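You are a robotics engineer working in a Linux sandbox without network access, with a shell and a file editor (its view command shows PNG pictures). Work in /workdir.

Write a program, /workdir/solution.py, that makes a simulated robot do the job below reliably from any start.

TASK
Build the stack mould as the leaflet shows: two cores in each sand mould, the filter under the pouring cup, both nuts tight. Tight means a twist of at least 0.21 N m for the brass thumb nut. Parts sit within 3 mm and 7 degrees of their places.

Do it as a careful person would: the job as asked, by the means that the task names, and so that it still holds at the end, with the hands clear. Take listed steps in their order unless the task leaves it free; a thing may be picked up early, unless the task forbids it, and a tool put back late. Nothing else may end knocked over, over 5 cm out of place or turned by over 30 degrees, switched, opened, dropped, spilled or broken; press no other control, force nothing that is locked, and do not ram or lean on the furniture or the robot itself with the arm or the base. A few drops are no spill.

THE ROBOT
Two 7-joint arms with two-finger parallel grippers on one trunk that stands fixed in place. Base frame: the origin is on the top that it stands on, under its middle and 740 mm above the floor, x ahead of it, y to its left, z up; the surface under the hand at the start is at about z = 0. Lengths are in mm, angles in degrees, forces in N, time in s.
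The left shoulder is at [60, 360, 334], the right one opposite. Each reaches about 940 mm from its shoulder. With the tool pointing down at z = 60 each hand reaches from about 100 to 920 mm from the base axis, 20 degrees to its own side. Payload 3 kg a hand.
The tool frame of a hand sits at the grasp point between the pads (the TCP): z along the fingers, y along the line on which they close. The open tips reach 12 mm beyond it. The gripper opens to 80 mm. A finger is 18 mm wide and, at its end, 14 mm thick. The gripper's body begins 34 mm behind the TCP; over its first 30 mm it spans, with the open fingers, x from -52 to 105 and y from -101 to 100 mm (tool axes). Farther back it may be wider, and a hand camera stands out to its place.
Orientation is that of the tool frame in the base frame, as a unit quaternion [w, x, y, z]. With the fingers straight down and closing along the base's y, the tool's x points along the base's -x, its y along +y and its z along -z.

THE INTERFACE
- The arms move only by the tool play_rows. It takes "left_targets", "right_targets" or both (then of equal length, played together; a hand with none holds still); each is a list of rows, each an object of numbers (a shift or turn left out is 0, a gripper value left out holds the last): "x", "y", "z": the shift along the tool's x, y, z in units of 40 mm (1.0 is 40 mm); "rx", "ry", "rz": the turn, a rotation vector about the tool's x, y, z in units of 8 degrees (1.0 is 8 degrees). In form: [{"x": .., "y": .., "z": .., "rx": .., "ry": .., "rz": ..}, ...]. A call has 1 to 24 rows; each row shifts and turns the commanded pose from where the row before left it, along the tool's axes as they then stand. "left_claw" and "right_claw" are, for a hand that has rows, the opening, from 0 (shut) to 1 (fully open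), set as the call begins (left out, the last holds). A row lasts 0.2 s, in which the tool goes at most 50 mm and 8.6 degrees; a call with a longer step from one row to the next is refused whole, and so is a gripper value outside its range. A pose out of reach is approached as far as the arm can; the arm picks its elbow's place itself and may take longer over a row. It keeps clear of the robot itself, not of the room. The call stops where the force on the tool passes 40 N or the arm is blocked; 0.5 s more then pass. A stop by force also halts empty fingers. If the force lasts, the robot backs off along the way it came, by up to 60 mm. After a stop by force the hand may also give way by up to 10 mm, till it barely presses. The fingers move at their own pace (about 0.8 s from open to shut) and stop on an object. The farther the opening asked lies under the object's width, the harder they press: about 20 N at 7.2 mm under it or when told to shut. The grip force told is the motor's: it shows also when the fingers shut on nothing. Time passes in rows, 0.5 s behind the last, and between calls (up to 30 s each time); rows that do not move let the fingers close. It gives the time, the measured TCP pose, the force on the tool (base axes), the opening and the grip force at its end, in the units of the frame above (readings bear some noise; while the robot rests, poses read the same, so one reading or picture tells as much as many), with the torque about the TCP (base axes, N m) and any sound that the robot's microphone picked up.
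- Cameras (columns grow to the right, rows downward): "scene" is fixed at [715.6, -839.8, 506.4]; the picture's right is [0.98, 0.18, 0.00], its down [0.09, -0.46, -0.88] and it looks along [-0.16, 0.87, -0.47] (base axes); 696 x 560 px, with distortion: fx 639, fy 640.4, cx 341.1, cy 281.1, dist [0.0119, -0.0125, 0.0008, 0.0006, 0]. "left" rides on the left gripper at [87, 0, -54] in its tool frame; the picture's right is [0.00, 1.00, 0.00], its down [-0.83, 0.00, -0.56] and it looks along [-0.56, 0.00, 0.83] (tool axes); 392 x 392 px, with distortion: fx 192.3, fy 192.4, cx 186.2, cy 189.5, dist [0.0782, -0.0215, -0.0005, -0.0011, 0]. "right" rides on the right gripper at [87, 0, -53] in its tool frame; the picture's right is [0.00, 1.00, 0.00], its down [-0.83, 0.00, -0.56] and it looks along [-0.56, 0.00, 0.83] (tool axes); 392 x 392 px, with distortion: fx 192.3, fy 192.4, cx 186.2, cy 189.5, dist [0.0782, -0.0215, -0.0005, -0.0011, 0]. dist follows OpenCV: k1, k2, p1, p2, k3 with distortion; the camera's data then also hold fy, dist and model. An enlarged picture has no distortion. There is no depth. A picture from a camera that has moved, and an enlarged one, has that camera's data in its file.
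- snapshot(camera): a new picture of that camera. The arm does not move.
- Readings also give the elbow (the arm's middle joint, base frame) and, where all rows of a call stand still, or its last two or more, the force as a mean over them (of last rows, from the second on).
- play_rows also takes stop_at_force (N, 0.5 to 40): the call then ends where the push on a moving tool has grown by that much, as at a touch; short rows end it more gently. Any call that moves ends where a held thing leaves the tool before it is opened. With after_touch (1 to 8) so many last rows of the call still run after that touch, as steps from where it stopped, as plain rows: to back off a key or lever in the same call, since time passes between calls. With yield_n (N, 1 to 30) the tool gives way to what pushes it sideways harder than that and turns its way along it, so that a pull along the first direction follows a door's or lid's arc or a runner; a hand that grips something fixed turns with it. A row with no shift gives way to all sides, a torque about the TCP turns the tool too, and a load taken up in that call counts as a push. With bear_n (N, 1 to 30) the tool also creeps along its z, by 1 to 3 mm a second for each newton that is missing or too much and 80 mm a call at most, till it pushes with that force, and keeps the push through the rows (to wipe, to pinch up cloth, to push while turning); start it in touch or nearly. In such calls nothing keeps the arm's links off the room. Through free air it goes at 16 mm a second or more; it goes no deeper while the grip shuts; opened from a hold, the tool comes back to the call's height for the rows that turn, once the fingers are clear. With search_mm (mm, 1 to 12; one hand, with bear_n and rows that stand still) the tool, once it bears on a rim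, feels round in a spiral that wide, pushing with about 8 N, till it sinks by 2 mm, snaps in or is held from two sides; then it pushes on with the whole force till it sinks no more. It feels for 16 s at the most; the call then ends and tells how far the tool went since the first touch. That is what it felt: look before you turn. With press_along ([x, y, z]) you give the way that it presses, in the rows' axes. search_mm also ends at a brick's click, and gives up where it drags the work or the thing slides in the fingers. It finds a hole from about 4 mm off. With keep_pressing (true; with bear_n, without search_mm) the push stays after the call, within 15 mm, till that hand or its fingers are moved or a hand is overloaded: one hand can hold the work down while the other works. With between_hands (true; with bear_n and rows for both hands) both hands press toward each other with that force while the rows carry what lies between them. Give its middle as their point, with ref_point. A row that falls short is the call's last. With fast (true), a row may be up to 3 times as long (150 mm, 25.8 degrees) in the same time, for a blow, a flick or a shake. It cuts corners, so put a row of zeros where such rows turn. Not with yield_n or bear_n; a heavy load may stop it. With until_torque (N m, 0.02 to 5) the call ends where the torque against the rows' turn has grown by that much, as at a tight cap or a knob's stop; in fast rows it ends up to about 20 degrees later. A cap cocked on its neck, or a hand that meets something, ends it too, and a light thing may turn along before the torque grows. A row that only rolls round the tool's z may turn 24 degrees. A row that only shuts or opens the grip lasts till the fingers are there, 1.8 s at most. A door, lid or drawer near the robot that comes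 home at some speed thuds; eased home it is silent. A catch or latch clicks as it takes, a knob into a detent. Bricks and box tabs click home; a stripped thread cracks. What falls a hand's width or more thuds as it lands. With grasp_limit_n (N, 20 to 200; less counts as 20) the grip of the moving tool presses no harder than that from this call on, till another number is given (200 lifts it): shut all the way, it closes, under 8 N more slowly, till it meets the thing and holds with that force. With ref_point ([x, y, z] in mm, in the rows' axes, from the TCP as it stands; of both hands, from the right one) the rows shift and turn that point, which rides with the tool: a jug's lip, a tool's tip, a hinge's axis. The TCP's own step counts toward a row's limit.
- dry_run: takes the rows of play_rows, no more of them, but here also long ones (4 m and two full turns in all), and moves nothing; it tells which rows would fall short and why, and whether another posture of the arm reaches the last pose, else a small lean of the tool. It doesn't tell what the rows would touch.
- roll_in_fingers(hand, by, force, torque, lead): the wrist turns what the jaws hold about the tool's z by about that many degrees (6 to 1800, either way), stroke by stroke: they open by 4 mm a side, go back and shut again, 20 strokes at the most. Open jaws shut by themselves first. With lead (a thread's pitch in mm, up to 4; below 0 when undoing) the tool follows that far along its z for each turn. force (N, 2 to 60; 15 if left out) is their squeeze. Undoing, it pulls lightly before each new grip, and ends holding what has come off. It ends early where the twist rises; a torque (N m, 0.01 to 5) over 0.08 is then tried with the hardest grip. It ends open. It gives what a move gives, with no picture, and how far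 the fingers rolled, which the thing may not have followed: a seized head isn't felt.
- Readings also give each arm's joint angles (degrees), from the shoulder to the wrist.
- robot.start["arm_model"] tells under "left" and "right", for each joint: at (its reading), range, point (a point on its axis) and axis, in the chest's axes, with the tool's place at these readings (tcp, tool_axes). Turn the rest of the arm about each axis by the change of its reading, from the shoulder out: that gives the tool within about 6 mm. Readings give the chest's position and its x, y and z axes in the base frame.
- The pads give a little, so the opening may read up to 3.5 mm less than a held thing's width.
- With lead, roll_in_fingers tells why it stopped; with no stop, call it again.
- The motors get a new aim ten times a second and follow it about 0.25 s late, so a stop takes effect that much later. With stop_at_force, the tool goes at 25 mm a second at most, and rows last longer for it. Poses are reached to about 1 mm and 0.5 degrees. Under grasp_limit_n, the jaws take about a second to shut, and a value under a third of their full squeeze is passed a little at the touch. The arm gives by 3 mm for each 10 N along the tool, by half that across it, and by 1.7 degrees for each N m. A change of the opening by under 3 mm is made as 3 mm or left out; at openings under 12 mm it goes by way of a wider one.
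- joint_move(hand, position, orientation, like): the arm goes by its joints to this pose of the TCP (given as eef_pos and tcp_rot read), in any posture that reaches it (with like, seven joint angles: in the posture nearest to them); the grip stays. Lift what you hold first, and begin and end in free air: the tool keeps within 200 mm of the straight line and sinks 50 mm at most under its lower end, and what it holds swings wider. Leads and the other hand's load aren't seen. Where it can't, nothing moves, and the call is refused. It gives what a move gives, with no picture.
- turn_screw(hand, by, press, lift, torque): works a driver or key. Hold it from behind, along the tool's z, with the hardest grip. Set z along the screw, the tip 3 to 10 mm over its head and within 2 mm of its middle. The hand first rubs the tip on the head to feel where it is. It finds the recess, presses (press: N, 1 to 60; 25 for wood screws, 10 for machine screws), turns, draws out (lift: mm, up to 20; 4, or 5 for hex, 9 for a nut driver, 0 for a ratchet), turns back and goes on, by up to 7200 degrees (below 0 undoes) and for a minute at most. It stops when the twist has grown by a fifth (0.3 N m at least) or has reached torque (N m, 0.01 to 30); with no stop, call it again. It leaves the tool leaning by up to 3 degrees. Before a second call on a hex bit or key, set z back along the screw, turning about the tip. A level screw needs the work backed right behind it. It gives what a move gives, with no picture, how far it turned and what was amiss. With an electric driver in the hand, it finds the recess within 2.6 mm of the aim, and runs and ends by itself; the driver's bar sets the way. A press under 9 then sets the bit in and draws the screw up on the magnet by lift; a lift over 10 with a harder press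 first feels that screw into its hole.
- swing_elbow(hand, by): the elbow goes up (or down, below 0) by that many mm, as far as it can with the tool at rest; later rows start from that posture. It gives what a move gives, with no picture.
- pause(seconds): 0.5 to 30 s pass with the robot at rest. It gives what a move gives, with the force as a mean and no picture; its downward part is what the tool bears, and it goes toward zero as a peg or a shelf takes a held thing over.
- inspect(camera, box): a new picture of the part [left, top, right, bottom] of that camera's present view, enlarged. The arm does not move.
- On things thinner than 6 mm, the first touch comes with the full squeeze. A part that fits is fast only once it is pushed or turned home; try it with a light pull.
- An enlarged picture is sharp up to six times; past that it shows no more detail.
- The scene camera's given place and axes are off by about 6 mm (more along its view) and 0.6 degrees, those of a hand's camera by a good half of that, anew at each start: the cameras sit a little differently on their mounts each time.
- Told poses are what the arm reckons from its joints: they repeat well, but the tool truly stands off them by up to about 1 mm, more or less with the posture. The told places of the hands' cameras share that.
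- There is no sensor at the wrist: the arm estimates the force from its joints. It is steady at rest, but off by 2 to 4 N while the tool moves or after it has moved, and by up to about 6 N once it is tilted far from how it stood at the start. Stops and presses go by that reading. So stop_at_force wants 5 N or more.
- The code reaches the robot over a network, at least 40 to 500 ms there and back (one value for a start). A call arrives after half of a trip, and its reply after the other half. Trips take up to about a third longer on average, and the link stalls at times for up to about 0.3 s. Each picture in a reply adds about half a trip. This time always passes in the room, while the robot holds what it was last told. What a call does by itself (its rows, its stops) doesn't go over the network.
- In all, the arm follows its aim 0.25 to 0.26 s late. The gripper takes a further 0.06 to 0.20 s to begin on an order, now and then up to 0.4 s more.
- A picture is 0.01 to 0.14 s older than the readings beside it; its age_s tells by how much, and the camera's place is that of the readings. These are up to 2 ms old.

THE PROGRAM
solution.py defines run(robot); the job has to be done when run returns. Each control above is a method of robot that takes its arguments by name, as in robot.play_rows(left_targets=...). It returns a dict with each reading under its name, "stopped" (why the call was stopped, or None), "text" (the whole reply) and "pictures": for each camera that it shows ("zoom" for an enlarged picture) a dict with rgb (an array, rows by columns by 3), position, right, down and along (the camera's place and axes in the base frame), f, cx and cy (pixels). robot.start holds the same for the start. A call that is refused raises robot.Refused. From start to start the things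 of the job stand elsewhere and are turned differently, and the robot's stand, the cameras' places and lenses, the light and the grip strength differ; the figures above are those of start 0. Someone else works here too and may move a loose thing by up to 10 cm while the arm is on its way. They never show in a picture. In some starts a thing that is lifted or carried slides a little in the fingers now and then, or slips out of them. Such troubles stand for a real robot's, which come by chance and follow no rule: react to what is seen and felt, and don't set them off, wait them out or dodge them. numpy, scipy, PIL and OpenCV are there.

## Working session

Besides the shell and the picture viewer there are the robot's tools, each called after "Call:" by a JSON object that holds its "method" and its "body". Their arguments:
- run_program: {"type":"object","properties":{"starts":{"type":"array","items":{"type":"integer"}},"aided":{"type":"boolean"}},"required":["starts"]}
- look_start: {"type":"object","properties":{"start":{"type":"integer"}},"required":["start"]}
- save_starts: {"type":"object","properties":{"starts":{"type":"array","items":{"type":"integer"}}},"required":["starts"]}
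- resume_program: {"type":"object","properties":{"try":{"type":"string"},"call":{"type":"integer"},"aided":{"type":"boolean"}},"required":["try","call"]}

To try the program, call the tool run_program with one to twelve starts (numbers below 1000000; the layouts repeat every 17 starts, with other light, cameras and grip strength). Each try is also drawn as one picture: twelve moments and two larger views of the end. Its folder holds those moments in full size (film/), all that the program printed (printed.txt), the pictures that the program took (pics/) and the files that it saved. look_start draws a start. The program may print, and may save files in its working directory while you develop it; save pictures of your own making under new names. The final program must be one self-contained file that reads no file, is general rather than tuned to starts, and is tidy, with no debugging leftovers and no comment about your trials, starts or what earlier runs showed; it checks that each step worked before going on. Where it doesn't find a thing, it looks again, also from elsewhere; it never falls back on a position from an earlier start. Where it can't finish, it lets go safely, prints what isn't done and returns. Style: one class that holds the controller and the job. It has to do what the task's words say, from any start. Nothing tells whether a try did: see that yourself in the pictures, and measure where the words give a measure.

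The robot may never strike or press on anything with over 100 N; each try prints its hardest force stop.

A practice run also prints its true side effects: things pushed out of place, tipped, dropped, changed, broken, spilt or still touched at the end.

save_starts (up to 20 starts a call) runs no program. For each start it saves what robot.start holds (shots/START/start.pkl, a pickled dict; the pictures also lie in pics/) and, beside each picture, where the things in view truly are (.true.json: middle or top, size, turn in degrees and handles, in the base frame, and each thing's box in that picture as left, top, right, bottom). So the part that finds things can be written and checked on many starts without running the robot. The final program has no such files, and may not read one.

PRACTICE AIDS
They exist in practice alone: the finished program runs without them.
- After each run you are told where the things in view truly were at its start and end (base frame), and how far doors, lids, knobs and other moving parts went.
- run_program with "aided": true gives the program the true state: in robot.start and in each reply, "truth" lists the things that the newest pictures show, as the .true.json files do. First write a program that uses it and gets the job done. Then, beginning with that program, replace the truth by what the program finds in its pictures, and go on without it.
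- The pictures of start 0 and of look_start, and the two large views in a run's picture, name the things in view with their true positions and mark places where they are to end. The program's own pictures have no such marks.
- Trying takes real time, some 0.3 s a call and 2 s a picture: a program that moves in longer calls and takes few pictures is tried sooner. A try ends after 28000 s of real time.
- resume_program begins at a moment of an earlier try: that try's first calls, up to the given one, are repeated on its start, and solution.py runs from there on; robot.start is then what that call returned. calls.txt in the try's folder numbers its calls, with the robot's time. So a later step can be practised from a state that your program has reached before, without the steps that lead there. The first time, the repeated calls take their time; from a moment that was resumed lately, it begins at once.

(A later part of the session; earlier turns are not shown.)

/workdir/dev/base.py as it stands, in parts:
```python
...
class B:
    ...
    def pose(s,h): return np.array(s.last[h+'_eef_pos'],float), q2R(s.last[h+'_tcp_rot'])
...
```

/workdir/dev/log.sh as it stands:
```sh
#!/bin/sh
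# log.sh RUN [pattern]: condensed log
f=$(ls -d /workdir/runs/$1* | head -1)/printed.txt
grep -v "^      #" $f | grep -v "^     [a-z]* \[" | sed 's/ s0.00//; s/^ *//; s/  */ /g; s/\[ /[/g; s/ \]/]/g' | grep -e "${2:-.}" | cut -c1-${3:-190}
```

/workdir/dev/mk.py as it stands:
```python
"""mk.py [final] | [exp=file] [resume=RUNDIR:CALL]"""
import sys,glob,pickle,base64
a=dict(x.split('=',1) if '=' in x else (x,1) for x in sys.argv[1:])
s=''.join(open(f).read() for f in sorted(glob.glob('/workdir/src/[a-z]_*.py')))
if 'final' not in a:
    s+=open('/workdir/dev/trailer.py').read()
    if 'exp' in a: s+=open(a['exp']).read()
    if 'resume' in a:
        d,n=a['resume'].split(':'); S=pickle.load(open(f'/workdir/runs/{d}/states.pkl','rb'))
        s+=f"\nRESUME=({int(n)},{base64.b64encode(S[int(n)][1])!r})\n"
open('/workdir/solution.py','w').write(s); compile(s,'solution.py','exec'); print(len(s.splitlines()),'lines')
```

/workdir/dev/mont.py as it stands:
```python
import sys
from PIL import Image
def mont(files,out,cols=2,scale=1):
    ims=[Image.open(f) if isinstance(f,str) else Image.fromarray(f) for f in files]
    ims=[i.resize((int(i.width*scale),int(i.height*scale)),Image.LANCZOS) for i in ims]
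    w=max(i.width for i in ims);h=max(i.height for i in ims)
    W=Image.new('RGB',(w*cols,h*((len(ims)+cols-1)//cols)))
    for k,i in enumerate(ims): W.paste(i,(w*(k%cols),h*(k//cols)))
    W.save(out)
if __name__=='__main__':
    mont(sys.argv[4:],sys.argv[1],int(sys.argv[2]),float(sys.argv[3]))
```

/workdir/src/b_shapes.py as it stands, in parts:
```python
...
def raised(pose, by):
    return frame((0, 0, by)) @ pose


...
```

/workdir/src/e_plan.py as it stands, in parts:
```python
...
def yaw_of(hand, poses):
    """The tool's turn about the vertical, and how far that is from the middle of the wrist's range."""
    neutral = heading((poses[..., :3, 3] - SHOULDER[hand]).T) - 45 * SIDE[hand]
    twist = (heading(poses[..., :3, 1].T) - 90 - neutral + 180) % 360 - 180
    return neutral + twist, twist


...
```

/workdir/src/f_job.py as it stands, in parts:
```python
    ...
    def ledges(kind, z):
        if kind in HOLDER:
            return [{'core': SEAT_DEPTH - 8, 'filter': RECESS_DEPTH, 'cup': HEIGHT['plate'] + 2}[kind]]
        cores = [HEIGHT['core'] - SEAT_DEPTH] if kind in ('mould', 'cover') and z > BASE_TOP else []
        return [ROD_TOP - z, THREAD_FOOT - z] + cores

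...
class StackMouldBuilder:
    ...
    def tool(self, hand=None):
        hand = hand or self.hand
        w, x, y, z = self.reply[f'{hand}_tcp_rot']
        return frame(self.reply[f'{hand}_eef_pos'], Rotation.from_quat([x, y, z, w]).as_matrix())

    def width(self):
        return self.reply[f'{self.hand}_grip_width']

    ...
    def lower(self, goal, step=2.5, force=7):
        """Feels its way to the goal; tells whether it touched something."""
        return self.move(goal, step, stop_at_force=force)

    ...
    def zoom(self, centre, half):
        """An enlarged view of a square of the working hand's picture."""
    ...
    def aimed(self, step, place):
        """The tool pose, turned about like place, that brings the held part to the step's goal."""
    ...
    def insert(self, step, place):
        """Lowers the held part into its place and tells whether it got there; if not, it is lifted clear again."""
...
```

Call:
{"method": "run_program", "body": {"starts": [37], "aided": true}}

```text
start 37: the program ran to its end; ended at 750 s after 583 calls; force stops 0; side effects: sm nut0 is still touched; picture: runs/027_start37/film.png
truly, at the start (base frame, mm): mould stack base middle [451.0, 49.0, 97.0], turned 162.0 degrees; sand mould middle [440.0, -352.0, 24.0], turned 166.0 degrees; white core middle [627.0, -320.0, 22.0], turned 146.0 degrees; white core middle [626.0, -242.0, 22.0], turned 174.0 degrees; sand mould middle [465.0, -240.0, 24.0], turned -180.0 degrees; white core middle [636.0, -282.0, 22.0], turned -67.0 degrees; white core middle [587.0, -405.0, 12.0], turned -54.0 degrees; sand mould middle [422.0, -151.0, 24.0], turned -166.0 degrees; white core middle [595.0, -210.0, 22.0], turned 90.0 degrees; white core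 middle [671.0, -269.0, 22.0], turned -115.0 degrees; sand mould middle [455.0, 221.0, 24.0], turned -177.0 degrees; white core middle [650.0, -93.0, 12.0], turned -6.0 degrees; white core middle [641.0, -132.0, 22.0], turned 38.0 degrees; brown cover mould middle [450.0, 309.0, 22.0], turned -177.0 degrees; foam filter middle [585.0, 215.0, 19.0], turned 93.0 degrees; blue clamp plate middle [446.0, 396.0, 24.0], turned -177.0 degrees
truly, at the end (base frame, mm): mould stack base middle [451.0, 49.0, 97.0], turned 162.0 degrees; sand mould middle [452.0, 49.0, 115.0], turned 162.0 degrees; sand mould middle [451.0, 50.0, 87.0], turned 162.0 degrees; sand mould middle [452.0, 49.0, 59.0], turned -18.0 degrees; sand mould middle [451.0, 50.0, 31.0], turned 162.0 degrees; white core middle [416.0, 61.0, 43.0], turned 63.0 degrees; white core middle [486.0, 38.0, 43.0], turned 39.0 degrees; brown cover mould middle [451.0, 49.0, 141.0], turned 162.0 degrees; foam filter middle [452.0, 50.0, 156.0], turned 104.0 degrees; blue clamp plate middle [451.0, 49.0, 157.0], turned 162.0 degrees; spacer collar middle [523.0, 27.0, 167.0], turned 95.0 degrees; spacer collar middle [380.0, 73.0, 167.0], turned 178.0 degrees; pouring cup middle [652.0, 298.0, 36.0], turned 36.0 degrees; brass thumb nut middle [523.0, 28.0, 209.0], turned 99.0 degrees; brass thumb nut middle [616.0, 428.0, 18.0], turned -76.0 degrees; sand mould board middle [520.0, -240.0, 5.0], turned 90.0 degrees
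.1  0.5 -0.6] r0.0 F[-0.  0.  0.] M[-0.01 -0.03 -0.03] w42.1 g0.0  
   holder v182 base [452.2  49.9  97.2] yaw 162.2 lean 0.0 s0.51 moved [ 0.07 -0.04 -0.12] sup [0.87 0.79] | true [451.0, 49.0, 97.0] 162.0 0
      #573 t736 l n15 [630.  360.4  89.3] e[-1.3 -0.1 -0.2] r0.1 F[0. 0. 0.] M[-0.01 -0.08 -0.02] w42.1 g0.1  
   confirm v183 True nut [631.8 362.4  17.3] yaw -0.0 lean 0.0 s0.49 moved [0.5 2.  0.1] sup [0.78] 
      #575 t738 l n4 [631.8 362.5  44.7] e[-0.   0.1  0.1] r0.1 F[ 0.  0. -1.] M[-0.05  0.03 -0.07] w42.1 g0.0  
   confirm v184 True nut [632.  362.5  17.3] yaw -0.0 lean 0.0 s0.49 moved [0.1 0.  0. ] sup [0.77 0.78] 
      #577 t740 l n2 [631.5 362.7  37. ] e[-0.5  0.2  0.2] r0.1 F[-0. -0.  1.] M[-0.01 -0.12 -0.04] w42.1 g0.1  
      #578 t741 l n5 [632.5 362.6  24.7] e[ 0.5  0.1 -0.3] r0.1 F[-1.  0.  0.] M[-0.06 -0.21 -0.09] w42.1 g0.0  
      #579 t743 l n1 [632.5 362.7  24.9] e[0.  0.1 0.2] r0.0 F[-1.  0.  1.] M[-0.05 -0.2  -0.09] w27.5 g18.1  
      #580 t744 l n3 [632.6 362.2  40.8] e[ 0.1 -0.5 -0.1] r0.0 F[-1. -0. -1.] M[ 0.03 -0.14 -0.06] w27.5 g17.9  
      #581 t748 l n17 [523.7  26.5 231.8] e[ 0.1 -0.4  0.7] r0.3 F[ 1. -1. -1.] M[ 0.1   0.04 -0.1 ] w27.5 g18.0  
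   held v185 turn 0.7 shift [0.18 0.35 0.08] sup [0.64] nut [524.4  27.7 224.3] yaw 2.2 lean 0.6 s0.00 
   holder v185 base [452.1  50.1  97.2] yaw 162.2 lean 0.0 s0.51 moved [-0.09  0.2   0.03] sup [0.76] | true [451.0, 49.0, 97.0] 162.0 0
      #583 t750 l n4 [523.1  27.4 216.8] e[-0.3  0.7 -0.4] r0.3 F[ 0.  0. -2.] M[ 0.07  0.   -0.09] w27.5 g17.6  
SCREW call 583
  if self.attempt(self.steps[0]):
       ~~~~~~~~~~~~^^^^^^^^^^^^^^^
  File "solution.py", line 1395, in g
    try: out=f(self,*a,**k)
             ~^^^^^^^^^^^^^
  File "solution.py", line 1338, in attempt
    if not any(self.insert(step, plan.place) for _ in range(2)):
           ~~~^^^^^^^^^^^^^^^^^^^^^^^^^^^^^^^^^^^^^^^^^^^^^^^^^
  File "solution.py", line 1338, in <genexpr>
    if not any(self.insert(step, plan.place) for _ in range(2)):
               ~~~~~~~~~~~^^^^^^^^^^^^^^^^^^
  File "solution.py", line 1395, in g
    try: out=f(self,*a,**k)
             ~^^^^^^^^^^^^^
  File "solution.py", line 1290, in insert
    return self.screw_down(step, place)
           ~~~~~~~~~~~~~~~^^^^^^^^^^^^^
  File "solution.py", line 1395, in g
    try: out=f(self,*a,**k)
             ~^^^^^^^^^^^^^
  File "solution.py", line 1304, in screw_down
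    raise NotImplementedError
NotImplementedError

END t 749.9 real 1046
```

```bash
cd /workdir; dev/log.sh 027 "STEP\|PLAN\|Trying\|!\|False\|calib\|SURV\|seated\|END" 170
```

```text
calib left [-7.41 1.81 10.57] [0.47 0.02 0.41] [0.68 0.55 0.6 0.66]
calib right [-0.57 0.72 -10.13] [-0.13 -0.09 0.01] [0.8 0.66 0.73 0.78]
SURVEY missing [] t 121.5
STEP 1 mould 0 call 85 t 122 real 142
PLAN 0.1s mould [454.8 218.2 23.2] yaw 2.9 lean 0.7 s0.70 left final True c3.6 [446.9 216.8 35.8] tw 68 tilt 0 roll 9 -> [443.7 47.8 43.5] tw 66 tilt 0 roll 10
seated v48 True mould [451.1 50.1 31.1] yaw -17.7 lean 0.0 off [-0.8 0.3 -0.1] sup [0.75] | true [451.0, 49.0, 31.0] 162.0 0
STEP 2 core -37 call 112 t 162 real 188
PLAN 0.6s core [649.5 -93.7 11.8] yaw -0.0 lean 0.0 s0.58 left final True c3.0 [648.9 -94.8 29.1] tw -37 tilt 14 roll 0 -> [416.7 60.5 60.4] tw 37 tilt 14 roll 0
seated v53 True core [415.8 61.7 42.7] yaw -17.7 lean 0.0 off [-0.2 0.9 -0.4] sup [0.74] | true [415.0, 61.0, 43.0] 66.0 0
STEP 3 core 37 call 134 t 190 real 221
PLAN 0.6s core [640.6 -132.7 21.9] yaw 0.0 lean 0.0 s0.58 left final True c2.8 [639.5 -133.1 39.2] tw -75 tilt 14 roll 0 -> [485.5 37.9 60.3] tw -76 tilt 14 roll 0
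seated v58 True core [486.9 37.7 43.1] yaw -17.6 lean 0.0 off [0.7 -0.2 -0.4] sup [0.78] | true [486.0, 38.0, 43.0] 39.0 0
STEP 4 mould 0 call 156 t 219 real 259
PLAN 0.1s mould [421.6 -152.3 23.7] yaw 13.5 lean 1.8 s0.76 left final True c3.5 [429.2 -149.6 36.2] tw -67 tilt 0 roll 8 -> [443.9 51.1 71.7] tw 66 tilt 0 roll 10
seated v67 True mould [451.8 49.7 59.2] yaw 162.4 lean 0.0 off [0.2 -0.2 0.] sup [0.73] | true [451.0, 49.0, 59.0] -17.0 0
STEP 5 core -37 call 187 t 266 real 316
PLAN 0.8s core [594.5 -211.8 22.] yaw -0.0 lean 0.0 s0.67 left final True c3.0 [593.3 -211.8 39.3] tw -88 tilt 14 roll 0 -> [486. 38.1 88.5] tw -75 tilt 14 roll 0
seated v72 True core [488.2 36.7 71.] yaw 162.8 lean 0.0 off [1. -0.2 -0.5] sup [0.76] | true [487.0, 37.0, 71.0] 112.0 0
STEP 6 core 37 call 210 t 296 real 354
PLAN 0.6s core [625.7 -243.9 22.] yaw 0.0 lean 0.0 s0.65 left final True c4.3 [624.8 -242.9 39.5] tw 42 tilt -16 roll -0 -> [417.7 59.7 89.] tw -62 tilt -16 roll 0
seated v77 True core [417.5 59. 70.8] yaw 162.7 lean 0.0 off [0.5 0.2 -0.2] sup [0.77] | true [417.0, 60.0, 71.0] 77.0 0
STEP 7 mould 0 call 240 t 325 real 396
PLAN 0.1s mould [464.7 -242.6 24.3] yaw -0.0 lean 4.3 s0.76 left final True c3.0 [456.6 -242.9 36.8] tw 102 tilt -0 roll 6 -> [443.6 51.2 99.7] tw 66 tilt 0 roll 10
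STEP 7 mould 0 call 262 t 356 real 427
PLAN 0.1s mould [464.2 -240.4 24.3] yaw -0.0 lean 0.3 s0.66 right final True c3.7 [456.2 -239.1 36.8] tw -62 tilt -0 roll -10 -> [444.4 53.5 99.4] tw -110 tilt 0 roll -10
seated v93 True mould [450.6 49.7 86.9] yaw -17.8 lean 0.0 off [0.1 0.4 -0.3] sup [0.81] | true [451.0, 50.0, 87.0] 162.0 0
STEP 8 core -37 call 292 t 394 real 479
PLAN 0.3s core [635.6 -284. 22.] yaw -0.0 lean 0.0 s0.71 right final True c2.4 [637. -282.9 39.9] tw -13 tilt 21 roll -0 -> [417.1 61.7 116.8] tw -73 tilt 21 roll 0
seated v98 True core [414.5 61. 98.7] yaw -17.7 lean 0.0 off [-0.6 0. -0.2] sup [0.76] | true [415.0, 61.0, 99.0] -84.0 0
STEP 9 core 37 call 312 t 420 real 515
PLAN 0.4s core [670.8 -271. 22.] yaw 0.0 lean 0.0 s0.69 right final True c2.3 [669.9 -269.4 39.9] tw 67 tilt 21 roll 0 -> [484.7 40. 116.8] tw 34 tilt 21 roll 0
seated v103 True core [485.2 37.8 98.5] yaw -17.6 lean 0.0 off [-0.2 -0.5 -0.1] sup [0.75] | true [486.0, 38.0, 99.0] -113.0 0
STEP 10 mould 0 call 332 t 448 real 554
PLAN 0.1s mould [439.7 -353.6 24.7] yaw 166.0 lean 0.7 s0.82 right final True c3.5 [432.1 -350.6 37.2] tw -60 tilt -0 roll -9 -> [443.3 52.9 127.7] tw -110 tilt 0 roll -1
seated v112 True mould [451.4 49.1 115.] yaw 162.2 lean 0.0 off [0.8 -0.3 -0.1] sup [0.74] | true [452.0, 49.0, 115.0] 162.0 0
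STEP 11 core -37 call 361 t 488 real 618
PLAN 0.4s core [626.7 -322.3 22.] yaw 0.0 lean 0.0 s0.73 right final True c1.9 [626.1 -321.2 39.3] tw 71 tilt 14 roll 0 -> [485.5 38.2 144.4] tw 74 tilt 14 roll 0
seated v117 True core [486.3 36.7 127.3] yaw 162.2 lean 0.0 off [-0.1 -0.5 -0.1] sup [0.8] | true [486.0, 38.0, 127.0] -171.0 0
STEP 12 core 37 call 381 t 515 real 656
PLAN 0.4s core [586.6 -407. 12.] yaw -0.0 lean 0.0 s0.75 right final True c1.9 [587.7 -407.3 29.3] tw -50 tilt 14 roll -0 -> [417.1 59.7 144.7] tw -102 tilt 14 roll 0
seated v122 True core [415.4 60.7 126.8] yaw 162.1 lean 0.0 off [-0.4 0.4 -0.2] sup [0.7] | true [416.0, 61.0, 127.0] -52.0 0
STEP 13 cover 0 call 402 t 544 real 694
PLAN 0.3s None
!attempt: no cover is found that can be gripped
Trying again: no cover is found that can be gripped
SURVEY missing [] t 565.9
STEP 13 cover 0 call 445 t 566 real 739
PLAN 0.3s cover [450.4 306.4 21.] yaw 2.8 lean 0.5 s0.78 left final True c2.5 [430.4 305.5 29.] tw 56 tilt -0 roll -0 -> [432.4 53.1 149.1] tw 66 tilt 0 roll 0
seated v155 True cover [452. 49.6 140.7] yaw -17.9 lean 0.0 off [0.3 -0.4 -0.3] sup [0.86] | true [451.0, 49.0, 141.0] 162.0 0
STEP 14 filter 0 call 474 t 608 real 806
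PLAN 0.9s filter [585.5 212.9 19.] yaw 0.0 lean 0.0 s0.66 left final True c1.5 [585.5 212.9 30.] tw -19 tilt -0 roll 0 -> [452. 49.6 166.7] tw 16 tilt 0 roll 0
seated v160 True filter [452.6 49.3 155.7] yaw -17.7 lean 0.0 off [0.6 0.2 0.] sup [0.81] | true [452.0, 50.0, 156.0] 104.0 0
STEP 15 plate 0 call 494 t 633 real 847
PLAN 0.5s plate [446.2 394.4 23.2] yaw 2.8 lean 1.4 s0.81 left final True c2.7 [421.1 393. 32.4] tw 43 tilt -1 roll 1 -> [427.9 57.7 166.6] tw 67 tilt 0 roll 0
seated v168 True plate [451.7 49.9 157.] yaw -17.9 lean 0.0 off [0.1 -0.1 0.1] sup [0.85] | true [451.0, 49.0, 157.0] 162.0 0
STEP 16 collar -75 call 521 t 666 real 900
PLAN 0.9s collar [575. 357.5 15.9] yaw 0.0 lean 0.0 s0.68 left final True c1.8 [575. 357.5 23.9] tw 5 tilt 0 roll 0 -> [523. 27. 174.8] tw 43 tilt 0 roll 0
seated v174 True collar [523.3 28. 167.5] yaw 162.2 lean 0.0 off [0.5 0.2 -0.1] sup [0.91] 
STEP 17 collar 75 call 544 t 697 real 948
PLAN 0.4s collar [563.7 427.2 16.] yaw 0.0 lean 0.0 s0.75 left final True c3.0 [564.9 425.2 26.8] tw -22 tilt 28 roll -0 -> [381.3 71.7 178.4] tw 29 tilt 28 roll 0
seated v180 True collar [380.5 73.2 167.4] yaw 162.2 lean 0.0 off [0.8 -0.7 0.3] sup [0.9] 
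STEP 18 nut -75 call 567 t 727 real 1006
PLAN 0.1s nut [631.3 360.5 17.2] yaw -0.0 lean 0.0 s0.49 left final True c2.4 [631.3 360.5 24.9] tw -15 tilt -0 roll 0 -> [522.6 28. 188.1] tw 23 tilt 0 roll 0
END t 749.9 real 1046
```

```bash
cd /workdir
cat > dev/x4.py <<'E'
def experiment(s):
    step=s.steps[0]; place=s.place; t=s.aimed(step,place); h=s.hand
    def info(tag):
        r=s.robot.inspect(camera=h,box=[100,130,290,320])
        print(tag,'tool',s.tool()[:3,3].round(1),'yaw',yaw_of(h,s.tool())[1].round(1),s.reply[h+'_contact_force'],s.reply[h+'_moment'],s.width(),[(x['centre'],x['yaw'],x['tilt']) for x in r.get('truth',[]) if 'nut' in x['name']][:1],s.reply['text'].split('chest axes')[1][60:][:400])
    print(t[:3,3],s.held.pose[:3,3])
    s.lower(raised(t,step.ledges[0]-8),1.5,5); info('touch')
    for k in range(2):
        s.reply=s.robot.play_rows(**{h+'_targets':[{'rz':2.0}]*4},bear_n=4); info('turn')
    s.reply=s.robot.roll_in_fingers(hand=h,by=360,lead=1.25,force=20); info('roll')
E
python dev/mk.py exp=dev/x4.py resume=027_start37:583; dev/log.sh 027 . 200 | sed -n '/STEP 7 mould 0 call 240/,/STEP 7 mould 0 call 262/p'; sed -n '/STEP 13 cover 0 call 402/,/Trying/p' runs/027_start37/printed.txt | cut -c1-300; grep -m2 "cover \[" runs/027_start37/printed.txt;  sed -n '/STEP 7 mould 0 call 240/,/STEP 7 mould 0 call 262/p' runs/027_start37/printed.txt | grep "#" | cut -c1-170
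```

```text
1476 lines
STEP 7 mould 0 call 240 t 325 real 396
PLAN 0.1s mould [464.7 -242.6 24.3] yaw -0.0 lean 4.3 s0.76 left final True c3.0 [456.6 -242.9 36.8] tw 102 tilt -0 roll 6 -> [443.6 51.2 99.7] tw 66 tilt 0 roll 10
holder v78 base [451.8 49.9 96.8] yaw 162.2 lean 0.0 s0.61 moved [0.18 -0.02 -0.41] sup [0.79] | true [451.0, 49.0, 97.0] 162.0 0
holder v79 base [451.7 49.9 96.9] yaw 162.2 lean 0.0 s0.61 moved [-0.09 0.08 0.13] sup [0.77 0.72] | true [451.0, 49.0, 97.0] 162.0 0
confirm v80 True mould [465.3 -239.3 23.5] yaw -0.1 lean 0.8 s0.76 moved [0.6 3.4 -0.8] sup [0.79] | true [465.0, -240.0, 24.0] -180.0 0
confirm v81 True mould [465.2 -239.1 23.5] yaw -0.1 lean 0.5 s0.76 moved [-0. 0.2 0.] sup [0.78 0.73] | true [465.0, -240.0, 24.0] -180.0 0
study v84 True mould [465.2 -239.1 23.5] yaw -0.1 lean 0.5 s0.76 -> mould [464.2 -240.4 24.3] yaw -0.0 lean 0.3 s0.66 | true [465.0, -240.0, 24.0] -180.0 0
STEP 7 mould 0 call 262 t 356 real 427
STEP 13 cover 0 call 402 t 544 real 694
      dry_run left hand would fall short: row 4, 5 (row 4: the arm would meet the other arm; short by 137.0 mm and 11.0 degrees; no clear posture reaches the last pose from here)
      dry_run left hand would fall short: row 4, 5 (row 4: the arm would meet the other arm; short by 150.0 mm and 12.0 degrees; no clear posture reaches the last pose from here)
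      dry_run left hand would fall short: row 4, 5 (row 4: the arm would meet the other arm; short by 159.0 mm and 12.0 degrees; no clear posture reaches the last pose from here)
      dry_run left hand would fall short: row 4, 5 (row 4: the arm would meet the other arm; short by 161.0 mm and 13.0 degrees; no clear posture reaches the last pose from here)
      dry_run left hand would fall short: row 5, 6 (row 5: the arm would meet the other arm; short by 154.0 mm and 12.0 degrees; no clear posture reaches the last pose from here)
      dry_run left hand would fall short: row 4, 5 (row 4: the arm would meet the other arm; short by 153.0 mm and 12.0 degrees; no clear posture reaches the last pose from here)
      dry_run left hand would fall short: row 4, 5 (row 4: the arm would meet the other arm; short by 136.0 mm and 11.0 degrees; no clear posture reaches the last pose from here; it does with the tool turned by [-26.0, -14.0, -6.0] degrees about the base axes)
      dry_run left hand would fall short: row 5, 6 (row 5: the arm would meet the other arm; short by 154.0 mm and 12.0 degrees; no clear posture reaches the last pose from here)
      dry_run left hand would fall short: row 5, 6 (row 5: the arm would meet the other arm; short by 150.0 mm and 12.0 degrees; no clear posture reaches the last pose from here)
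      dry_run left hand would fall short: row 5, 6 (row 5: the arm would meet the other arm; short by 158.0 mm and 12.0 degrees; no clear posture reaches the last pose from here)
      dry_run left hand would fall short: row 5, 6 (row 5: the arm would meet the other arm; short by 153.0 mm and 12.0 degrees; no clear posture reaches the last pose from here)
      dry_run left hand would fall short: row 5, 6 (row 5: the arm would meet the other arm; short by 151.0 mm and 12.0 degrees; no clear posture reaches the last pose from here)
  PLAN 0.3s None
   !attempt: no cover is found that can be gripped
Trying again: no cover is found that can be gripped
     cover [450.5 306.2  20.4] yaw 2.9 lean 0.9 s0.77
     cover [450.4 306.4  21. ] yaw 2.8 lean 0.5 s0.78
      #242 t331 l n24 [443.2  50.9 273.3] e[-0.4 -0.3 -0.7] r0.1 F[-1. -1.  1.] M[ 0.04 -0.09  0.01] w72.9 g0.0  
      #244 t333 l n4 [443.8  50.7 223.2] e[ 0.6 -0.2 -0.1] r0.1 F[-1. -1.  0.] M[ 0.08 -0.08 -0.09] w72.9 g0.1  
      #246 t336 l n10 [ 457.1 -242.5  110. ] e[ 0.5  0.4 -0.5] r0.4 F[-1. -1.  0.] M[ 0.15 -0.26  0.02] w72.9 g0.1  
      #248 t338 l n5 [ 457.  -239.7   63.8] e[-0.2  0.6 -0.9] r0.2 F[-1. -2.  2.] M[ 0.15 -0.27  0.  ] w72.9 g0.1  
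      #250 t340 l n3 [ 457.6 -239.8   53. ] e[ 0.4  0.4 -0.2] r0.3 F[-1. -1.  0.] M[ 0.08 -0.2  -0.05] w72.9 g0.1  
      #251 t341 l n6 [ 457.4 -241.6   42.7] e[ 0.2 -1.4  6.7] r0.2 F[-1.  0.  1.] M[-0.02 -0.23 -0.1 ] w72.9 g0.1 stopped in row 6 (left hand): the arm was blocked (upper
      #252 t342 l n2 [ 457.6 -241.5   82.1] e[ 0.2  0.1 -0.6] r0.0 F[-1. -1. -0.] M[ 0.12 -0.12 -0.05] w72.9 g0.0  
      #253 t348 l n22 [398.7 471.4 327.7] e[-1.3  1.4 -2.3] r0.3 F[-1. -1.  2.] M[ 0.04 -0.22 -0.09] w72.9 g0.0  
      #257 t351 r n9 [ 449.1 -301.4  132.4] e[-0.3 -0.1 -0.4] r0.3 F[ 0. -0.  0.] M[ 0.05 -0.01 -0.13] w79.9 g0.1  
      #259 t353 r n8 [ 582.1 -135.2   92.8] e[-0.3  0.4 -0.2] r0.3 F[ 0. -0. -1.] M[-0.04  0.1   0.03] w79.9 g0.1  
      #261 t356 r n9 [ 451.6 -171.8  132.9] e[ 0.2 -0.3  0.1] r0.3 F[-0.  1. -0.] M[ 0.05  0.   -0.08] w79.9 g0.0  
```

Call:
{"method": "resume_program", "body": {"try": "027_start37", "call": 583, "aided": true}}

```text
start 37: the program ran to its end; ended at 785 s after 8 calls; force stops 0; side effects: none; picture: runs/028_start37/film.png
truly, at the start (base frame, mm): mould stack base middle [451.0, 49.0, 97.0], turned 162.0 degrees; sand mould middle [440.0, -352.0, 24.0], turned 166.0 degrees; white core middle [627.0, -320.0, 22.0], turned 146.0 degrees; white core middle [626.0, -242.0, 22.0], turned 174.0 degrees; sand mould middle [465.0, -240.0, 24.0], turned -180.0 degrees; white core middle [636.0, -282.0, 22.0], turned -67.0 degrees; white core middle [587.0, -405.0, 12.0], turned -54.0 degrees; sand mould middle [422.0, -151.0, 24.0], turned -166.0 degrees; white core middle [595.0, -210.0, 22.0], turned 90.0 degrees; white core middle [671.0, -269.0, 22.0], turned -115.0 degrees; sand mould middle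 [455.0, 221.0, 24.0], turned -177.0 degrees; white core middle [650.0, -93.0, 12.0], turned -6.0 degrees; white core middle [641.0, -132.0, 22.0], turned 38.0 degrees; brown cover mould middle [450.0, 309.0, 22.0], turned -177.0 degrees; foam filter middle [585.0, 215.0, 19.0], turned 93.0 degrees; blue clamp plate middle [446.0, 396.0, 24.0], turned -177.0 degrees
truly, at the end (base frame, mm): mould stack base middle [451.0, 49.0, 97.0], turned 162.0 degrees; sand mould middle [452.0, 49.0, 115.0], turned 162.0 degrees; sand mould middle [451.0, 50.0, 87.0], turned 162.0 degrees; sand mould middle [452.0, 49.0, 59.0], turned -18.0 degrees; sand mould middle [451.0, 50.0, 31.0], turned 162.0 degrees; white core middle [416.0, 61.0, 43.0], turned 62.0 degrees; white core middle [486.0, 38.0, 43.0], turned 39.0 degrees; brown cover mould middle [451.0, 49.0, 141.0], turned 162.0 degrees; foam filter middle [452.0, 50.0, 156.0], turned 104.0 degrees; blue clamp plate middle [451.0, 49.0, 157.0], turned 162.0 degrees; spacer collar middle [523.0, 27.0, 167.0], turned 95.0 degrees; spacer collar middle [380.0, 73.0, 167.0], turned 178.0 degrees; pouring cup middle [652.0, 298.0, 36.0], turned 36.0 degrees; brass thumb nut middle [523.0, 27.0, 186.0], turned -29.0 degrees; brass thumb nut middle [616.0, 428.0, 18.0], turned -76.0 degrees; sand mould board middle [520.0, -240.0, 5.0], turned 90.0 degrees
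[523.4   26.73 188.18] [ 0.31  0.34 14.97]
      #584 t753 l n11 [523.5  26.4 202.1] e[ 0.1 -0.3  0.9] r0.3 F[-1. -1. -1.] M[ 0.11 -0.03 -0.05] w27.5 g17.8  
touch tool [523.5  26.4 202.1] yaw 22.9 [-0.6, -0.9, -1.3] [0.11, -0.03, -0.05] 27.5 [] so far: 1
turn tool [522.3  25.8 195.4] yaw -41.8 [-4.3, 0.1, -0.3] [-0.04, 0.01, -0.06] 27.5 [] so far: 1
turn tool [521.9  26.6 195.3] yaw -105.7 [-8.7, 3.1, 3.4] [0.07, -0.01, -0.15] 27.5 [] 
stops so far: 1
      roll_in_fingers t: 784.4 left_eef_pos: [523.5, 26.8, 194.2] left_tcp_rot: [0.004, 0.999, -0.054, 0.001] left_contact_force: [-0.5, 0.0, -0.5] left_mean force: [-1.04, -0.29, -1.24] left_moment: [0.07, -0.04, -0.15] left_grip_width: 42.4 left_gripper_force: 0.0 left_joint angles: [-92.0, -23.5, 125.7, 121.1, 26.5, 47.5, -168.7] left_elbow: [132.
roll tool [523.5  26.8 194.2] yaw -105.5 [-0.5, 0.0, -0.5] [0.07, -0.04, -0.15] 42.4 [] so far: 1
fingers rolled: 360.0
strokes: 3
END t 784.4 real 1251
```

```bash
cd /workdir; ls runs/028_start37/pics | tail -12; python - <<'E'
import sys,glob,cv2
sys.path.insert(0,'dev')
from mont import mont
F=sorted(glob.glob('runs/028_start37/pics/*zoom.png'))[-4:]
mont([cv2.imread(f)[...,::-1] for f in F],'/tmp/m.png',4,1)
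E
cat > dev/x4.py <<'E'
def experiment(s):
    h=s.hand; s.held=None
    def info(tag):
        r=s.robot.inspect(camera=h,box=[100,130,290,320])
        print(tag,'t',s.robot.t,'tool',s.tool()[:3,3].round(1),'yaw',yaw_of(h,s.tool())[1].round(1),s.reply[h+'_contact_force'],s.reply[h+'_moment'],s.width(),s.reply['text'].split('chest axes')[1][60:][:600])
    for k in range(3):
        s.reply=s.robot.roll_in_fingers(hand=h,by=1080,lead=1.25,force=20,torque=0.32); info('roll')
        print({k:v for k,v in s.reply.items() if not k.startswith(('left','right','text','chest','truth'))})
E
python dev/mk.py exp=dev/x4.py resume=027_start37:583; tail -3 runs/028_start37/calls.txt
```

```text
634_zoom.json
634_zoom.png
636_zoom.json
636_zoom.png
638_zoom.json
638_zoom.png
641_zoom.json
641_zoom.png
1474 lines
589 756.5 s inspect
590 784.4 s roll_in_fingers
591 784.6 s inspect
```

View /tmp/m.png

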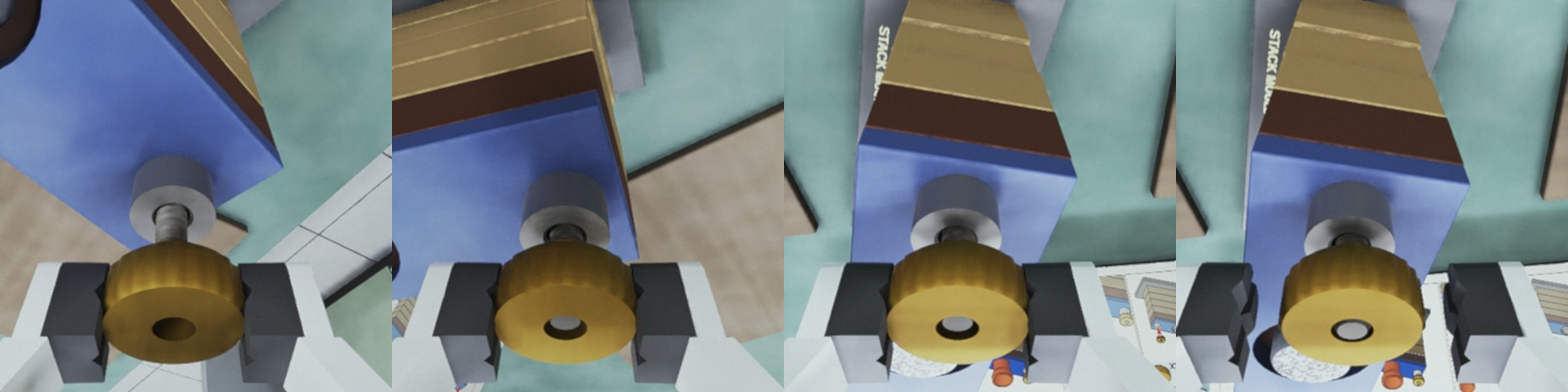

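```bash
cd /workdir; ls; ls dev; wc -l src/*
```

```text
dev
lay.py
m1.png
m2.png
pics
runs
shots
solution.py
src
start0
base.py
e1.py
e10.py
e2.py
e3.py
e4.py
e5.py
e6.py
e7.py
e8.py
e9.py
log.sh
mk.py
mont.py
par.sh
show.py
showlog.py
t_ground.py
t_maps.py
t_plan.py
t_survey.py
trailer.py
util.py
vis.py
x1.py
x2.py
x3.py
x4.py
   17 src/a_head.py
  189 src/b_shapes.py
   87 src/c_vision.py
  274 src/d_survey.py
  210 src/e_plan.py
  593 src/f_job.py
 1370 total
```

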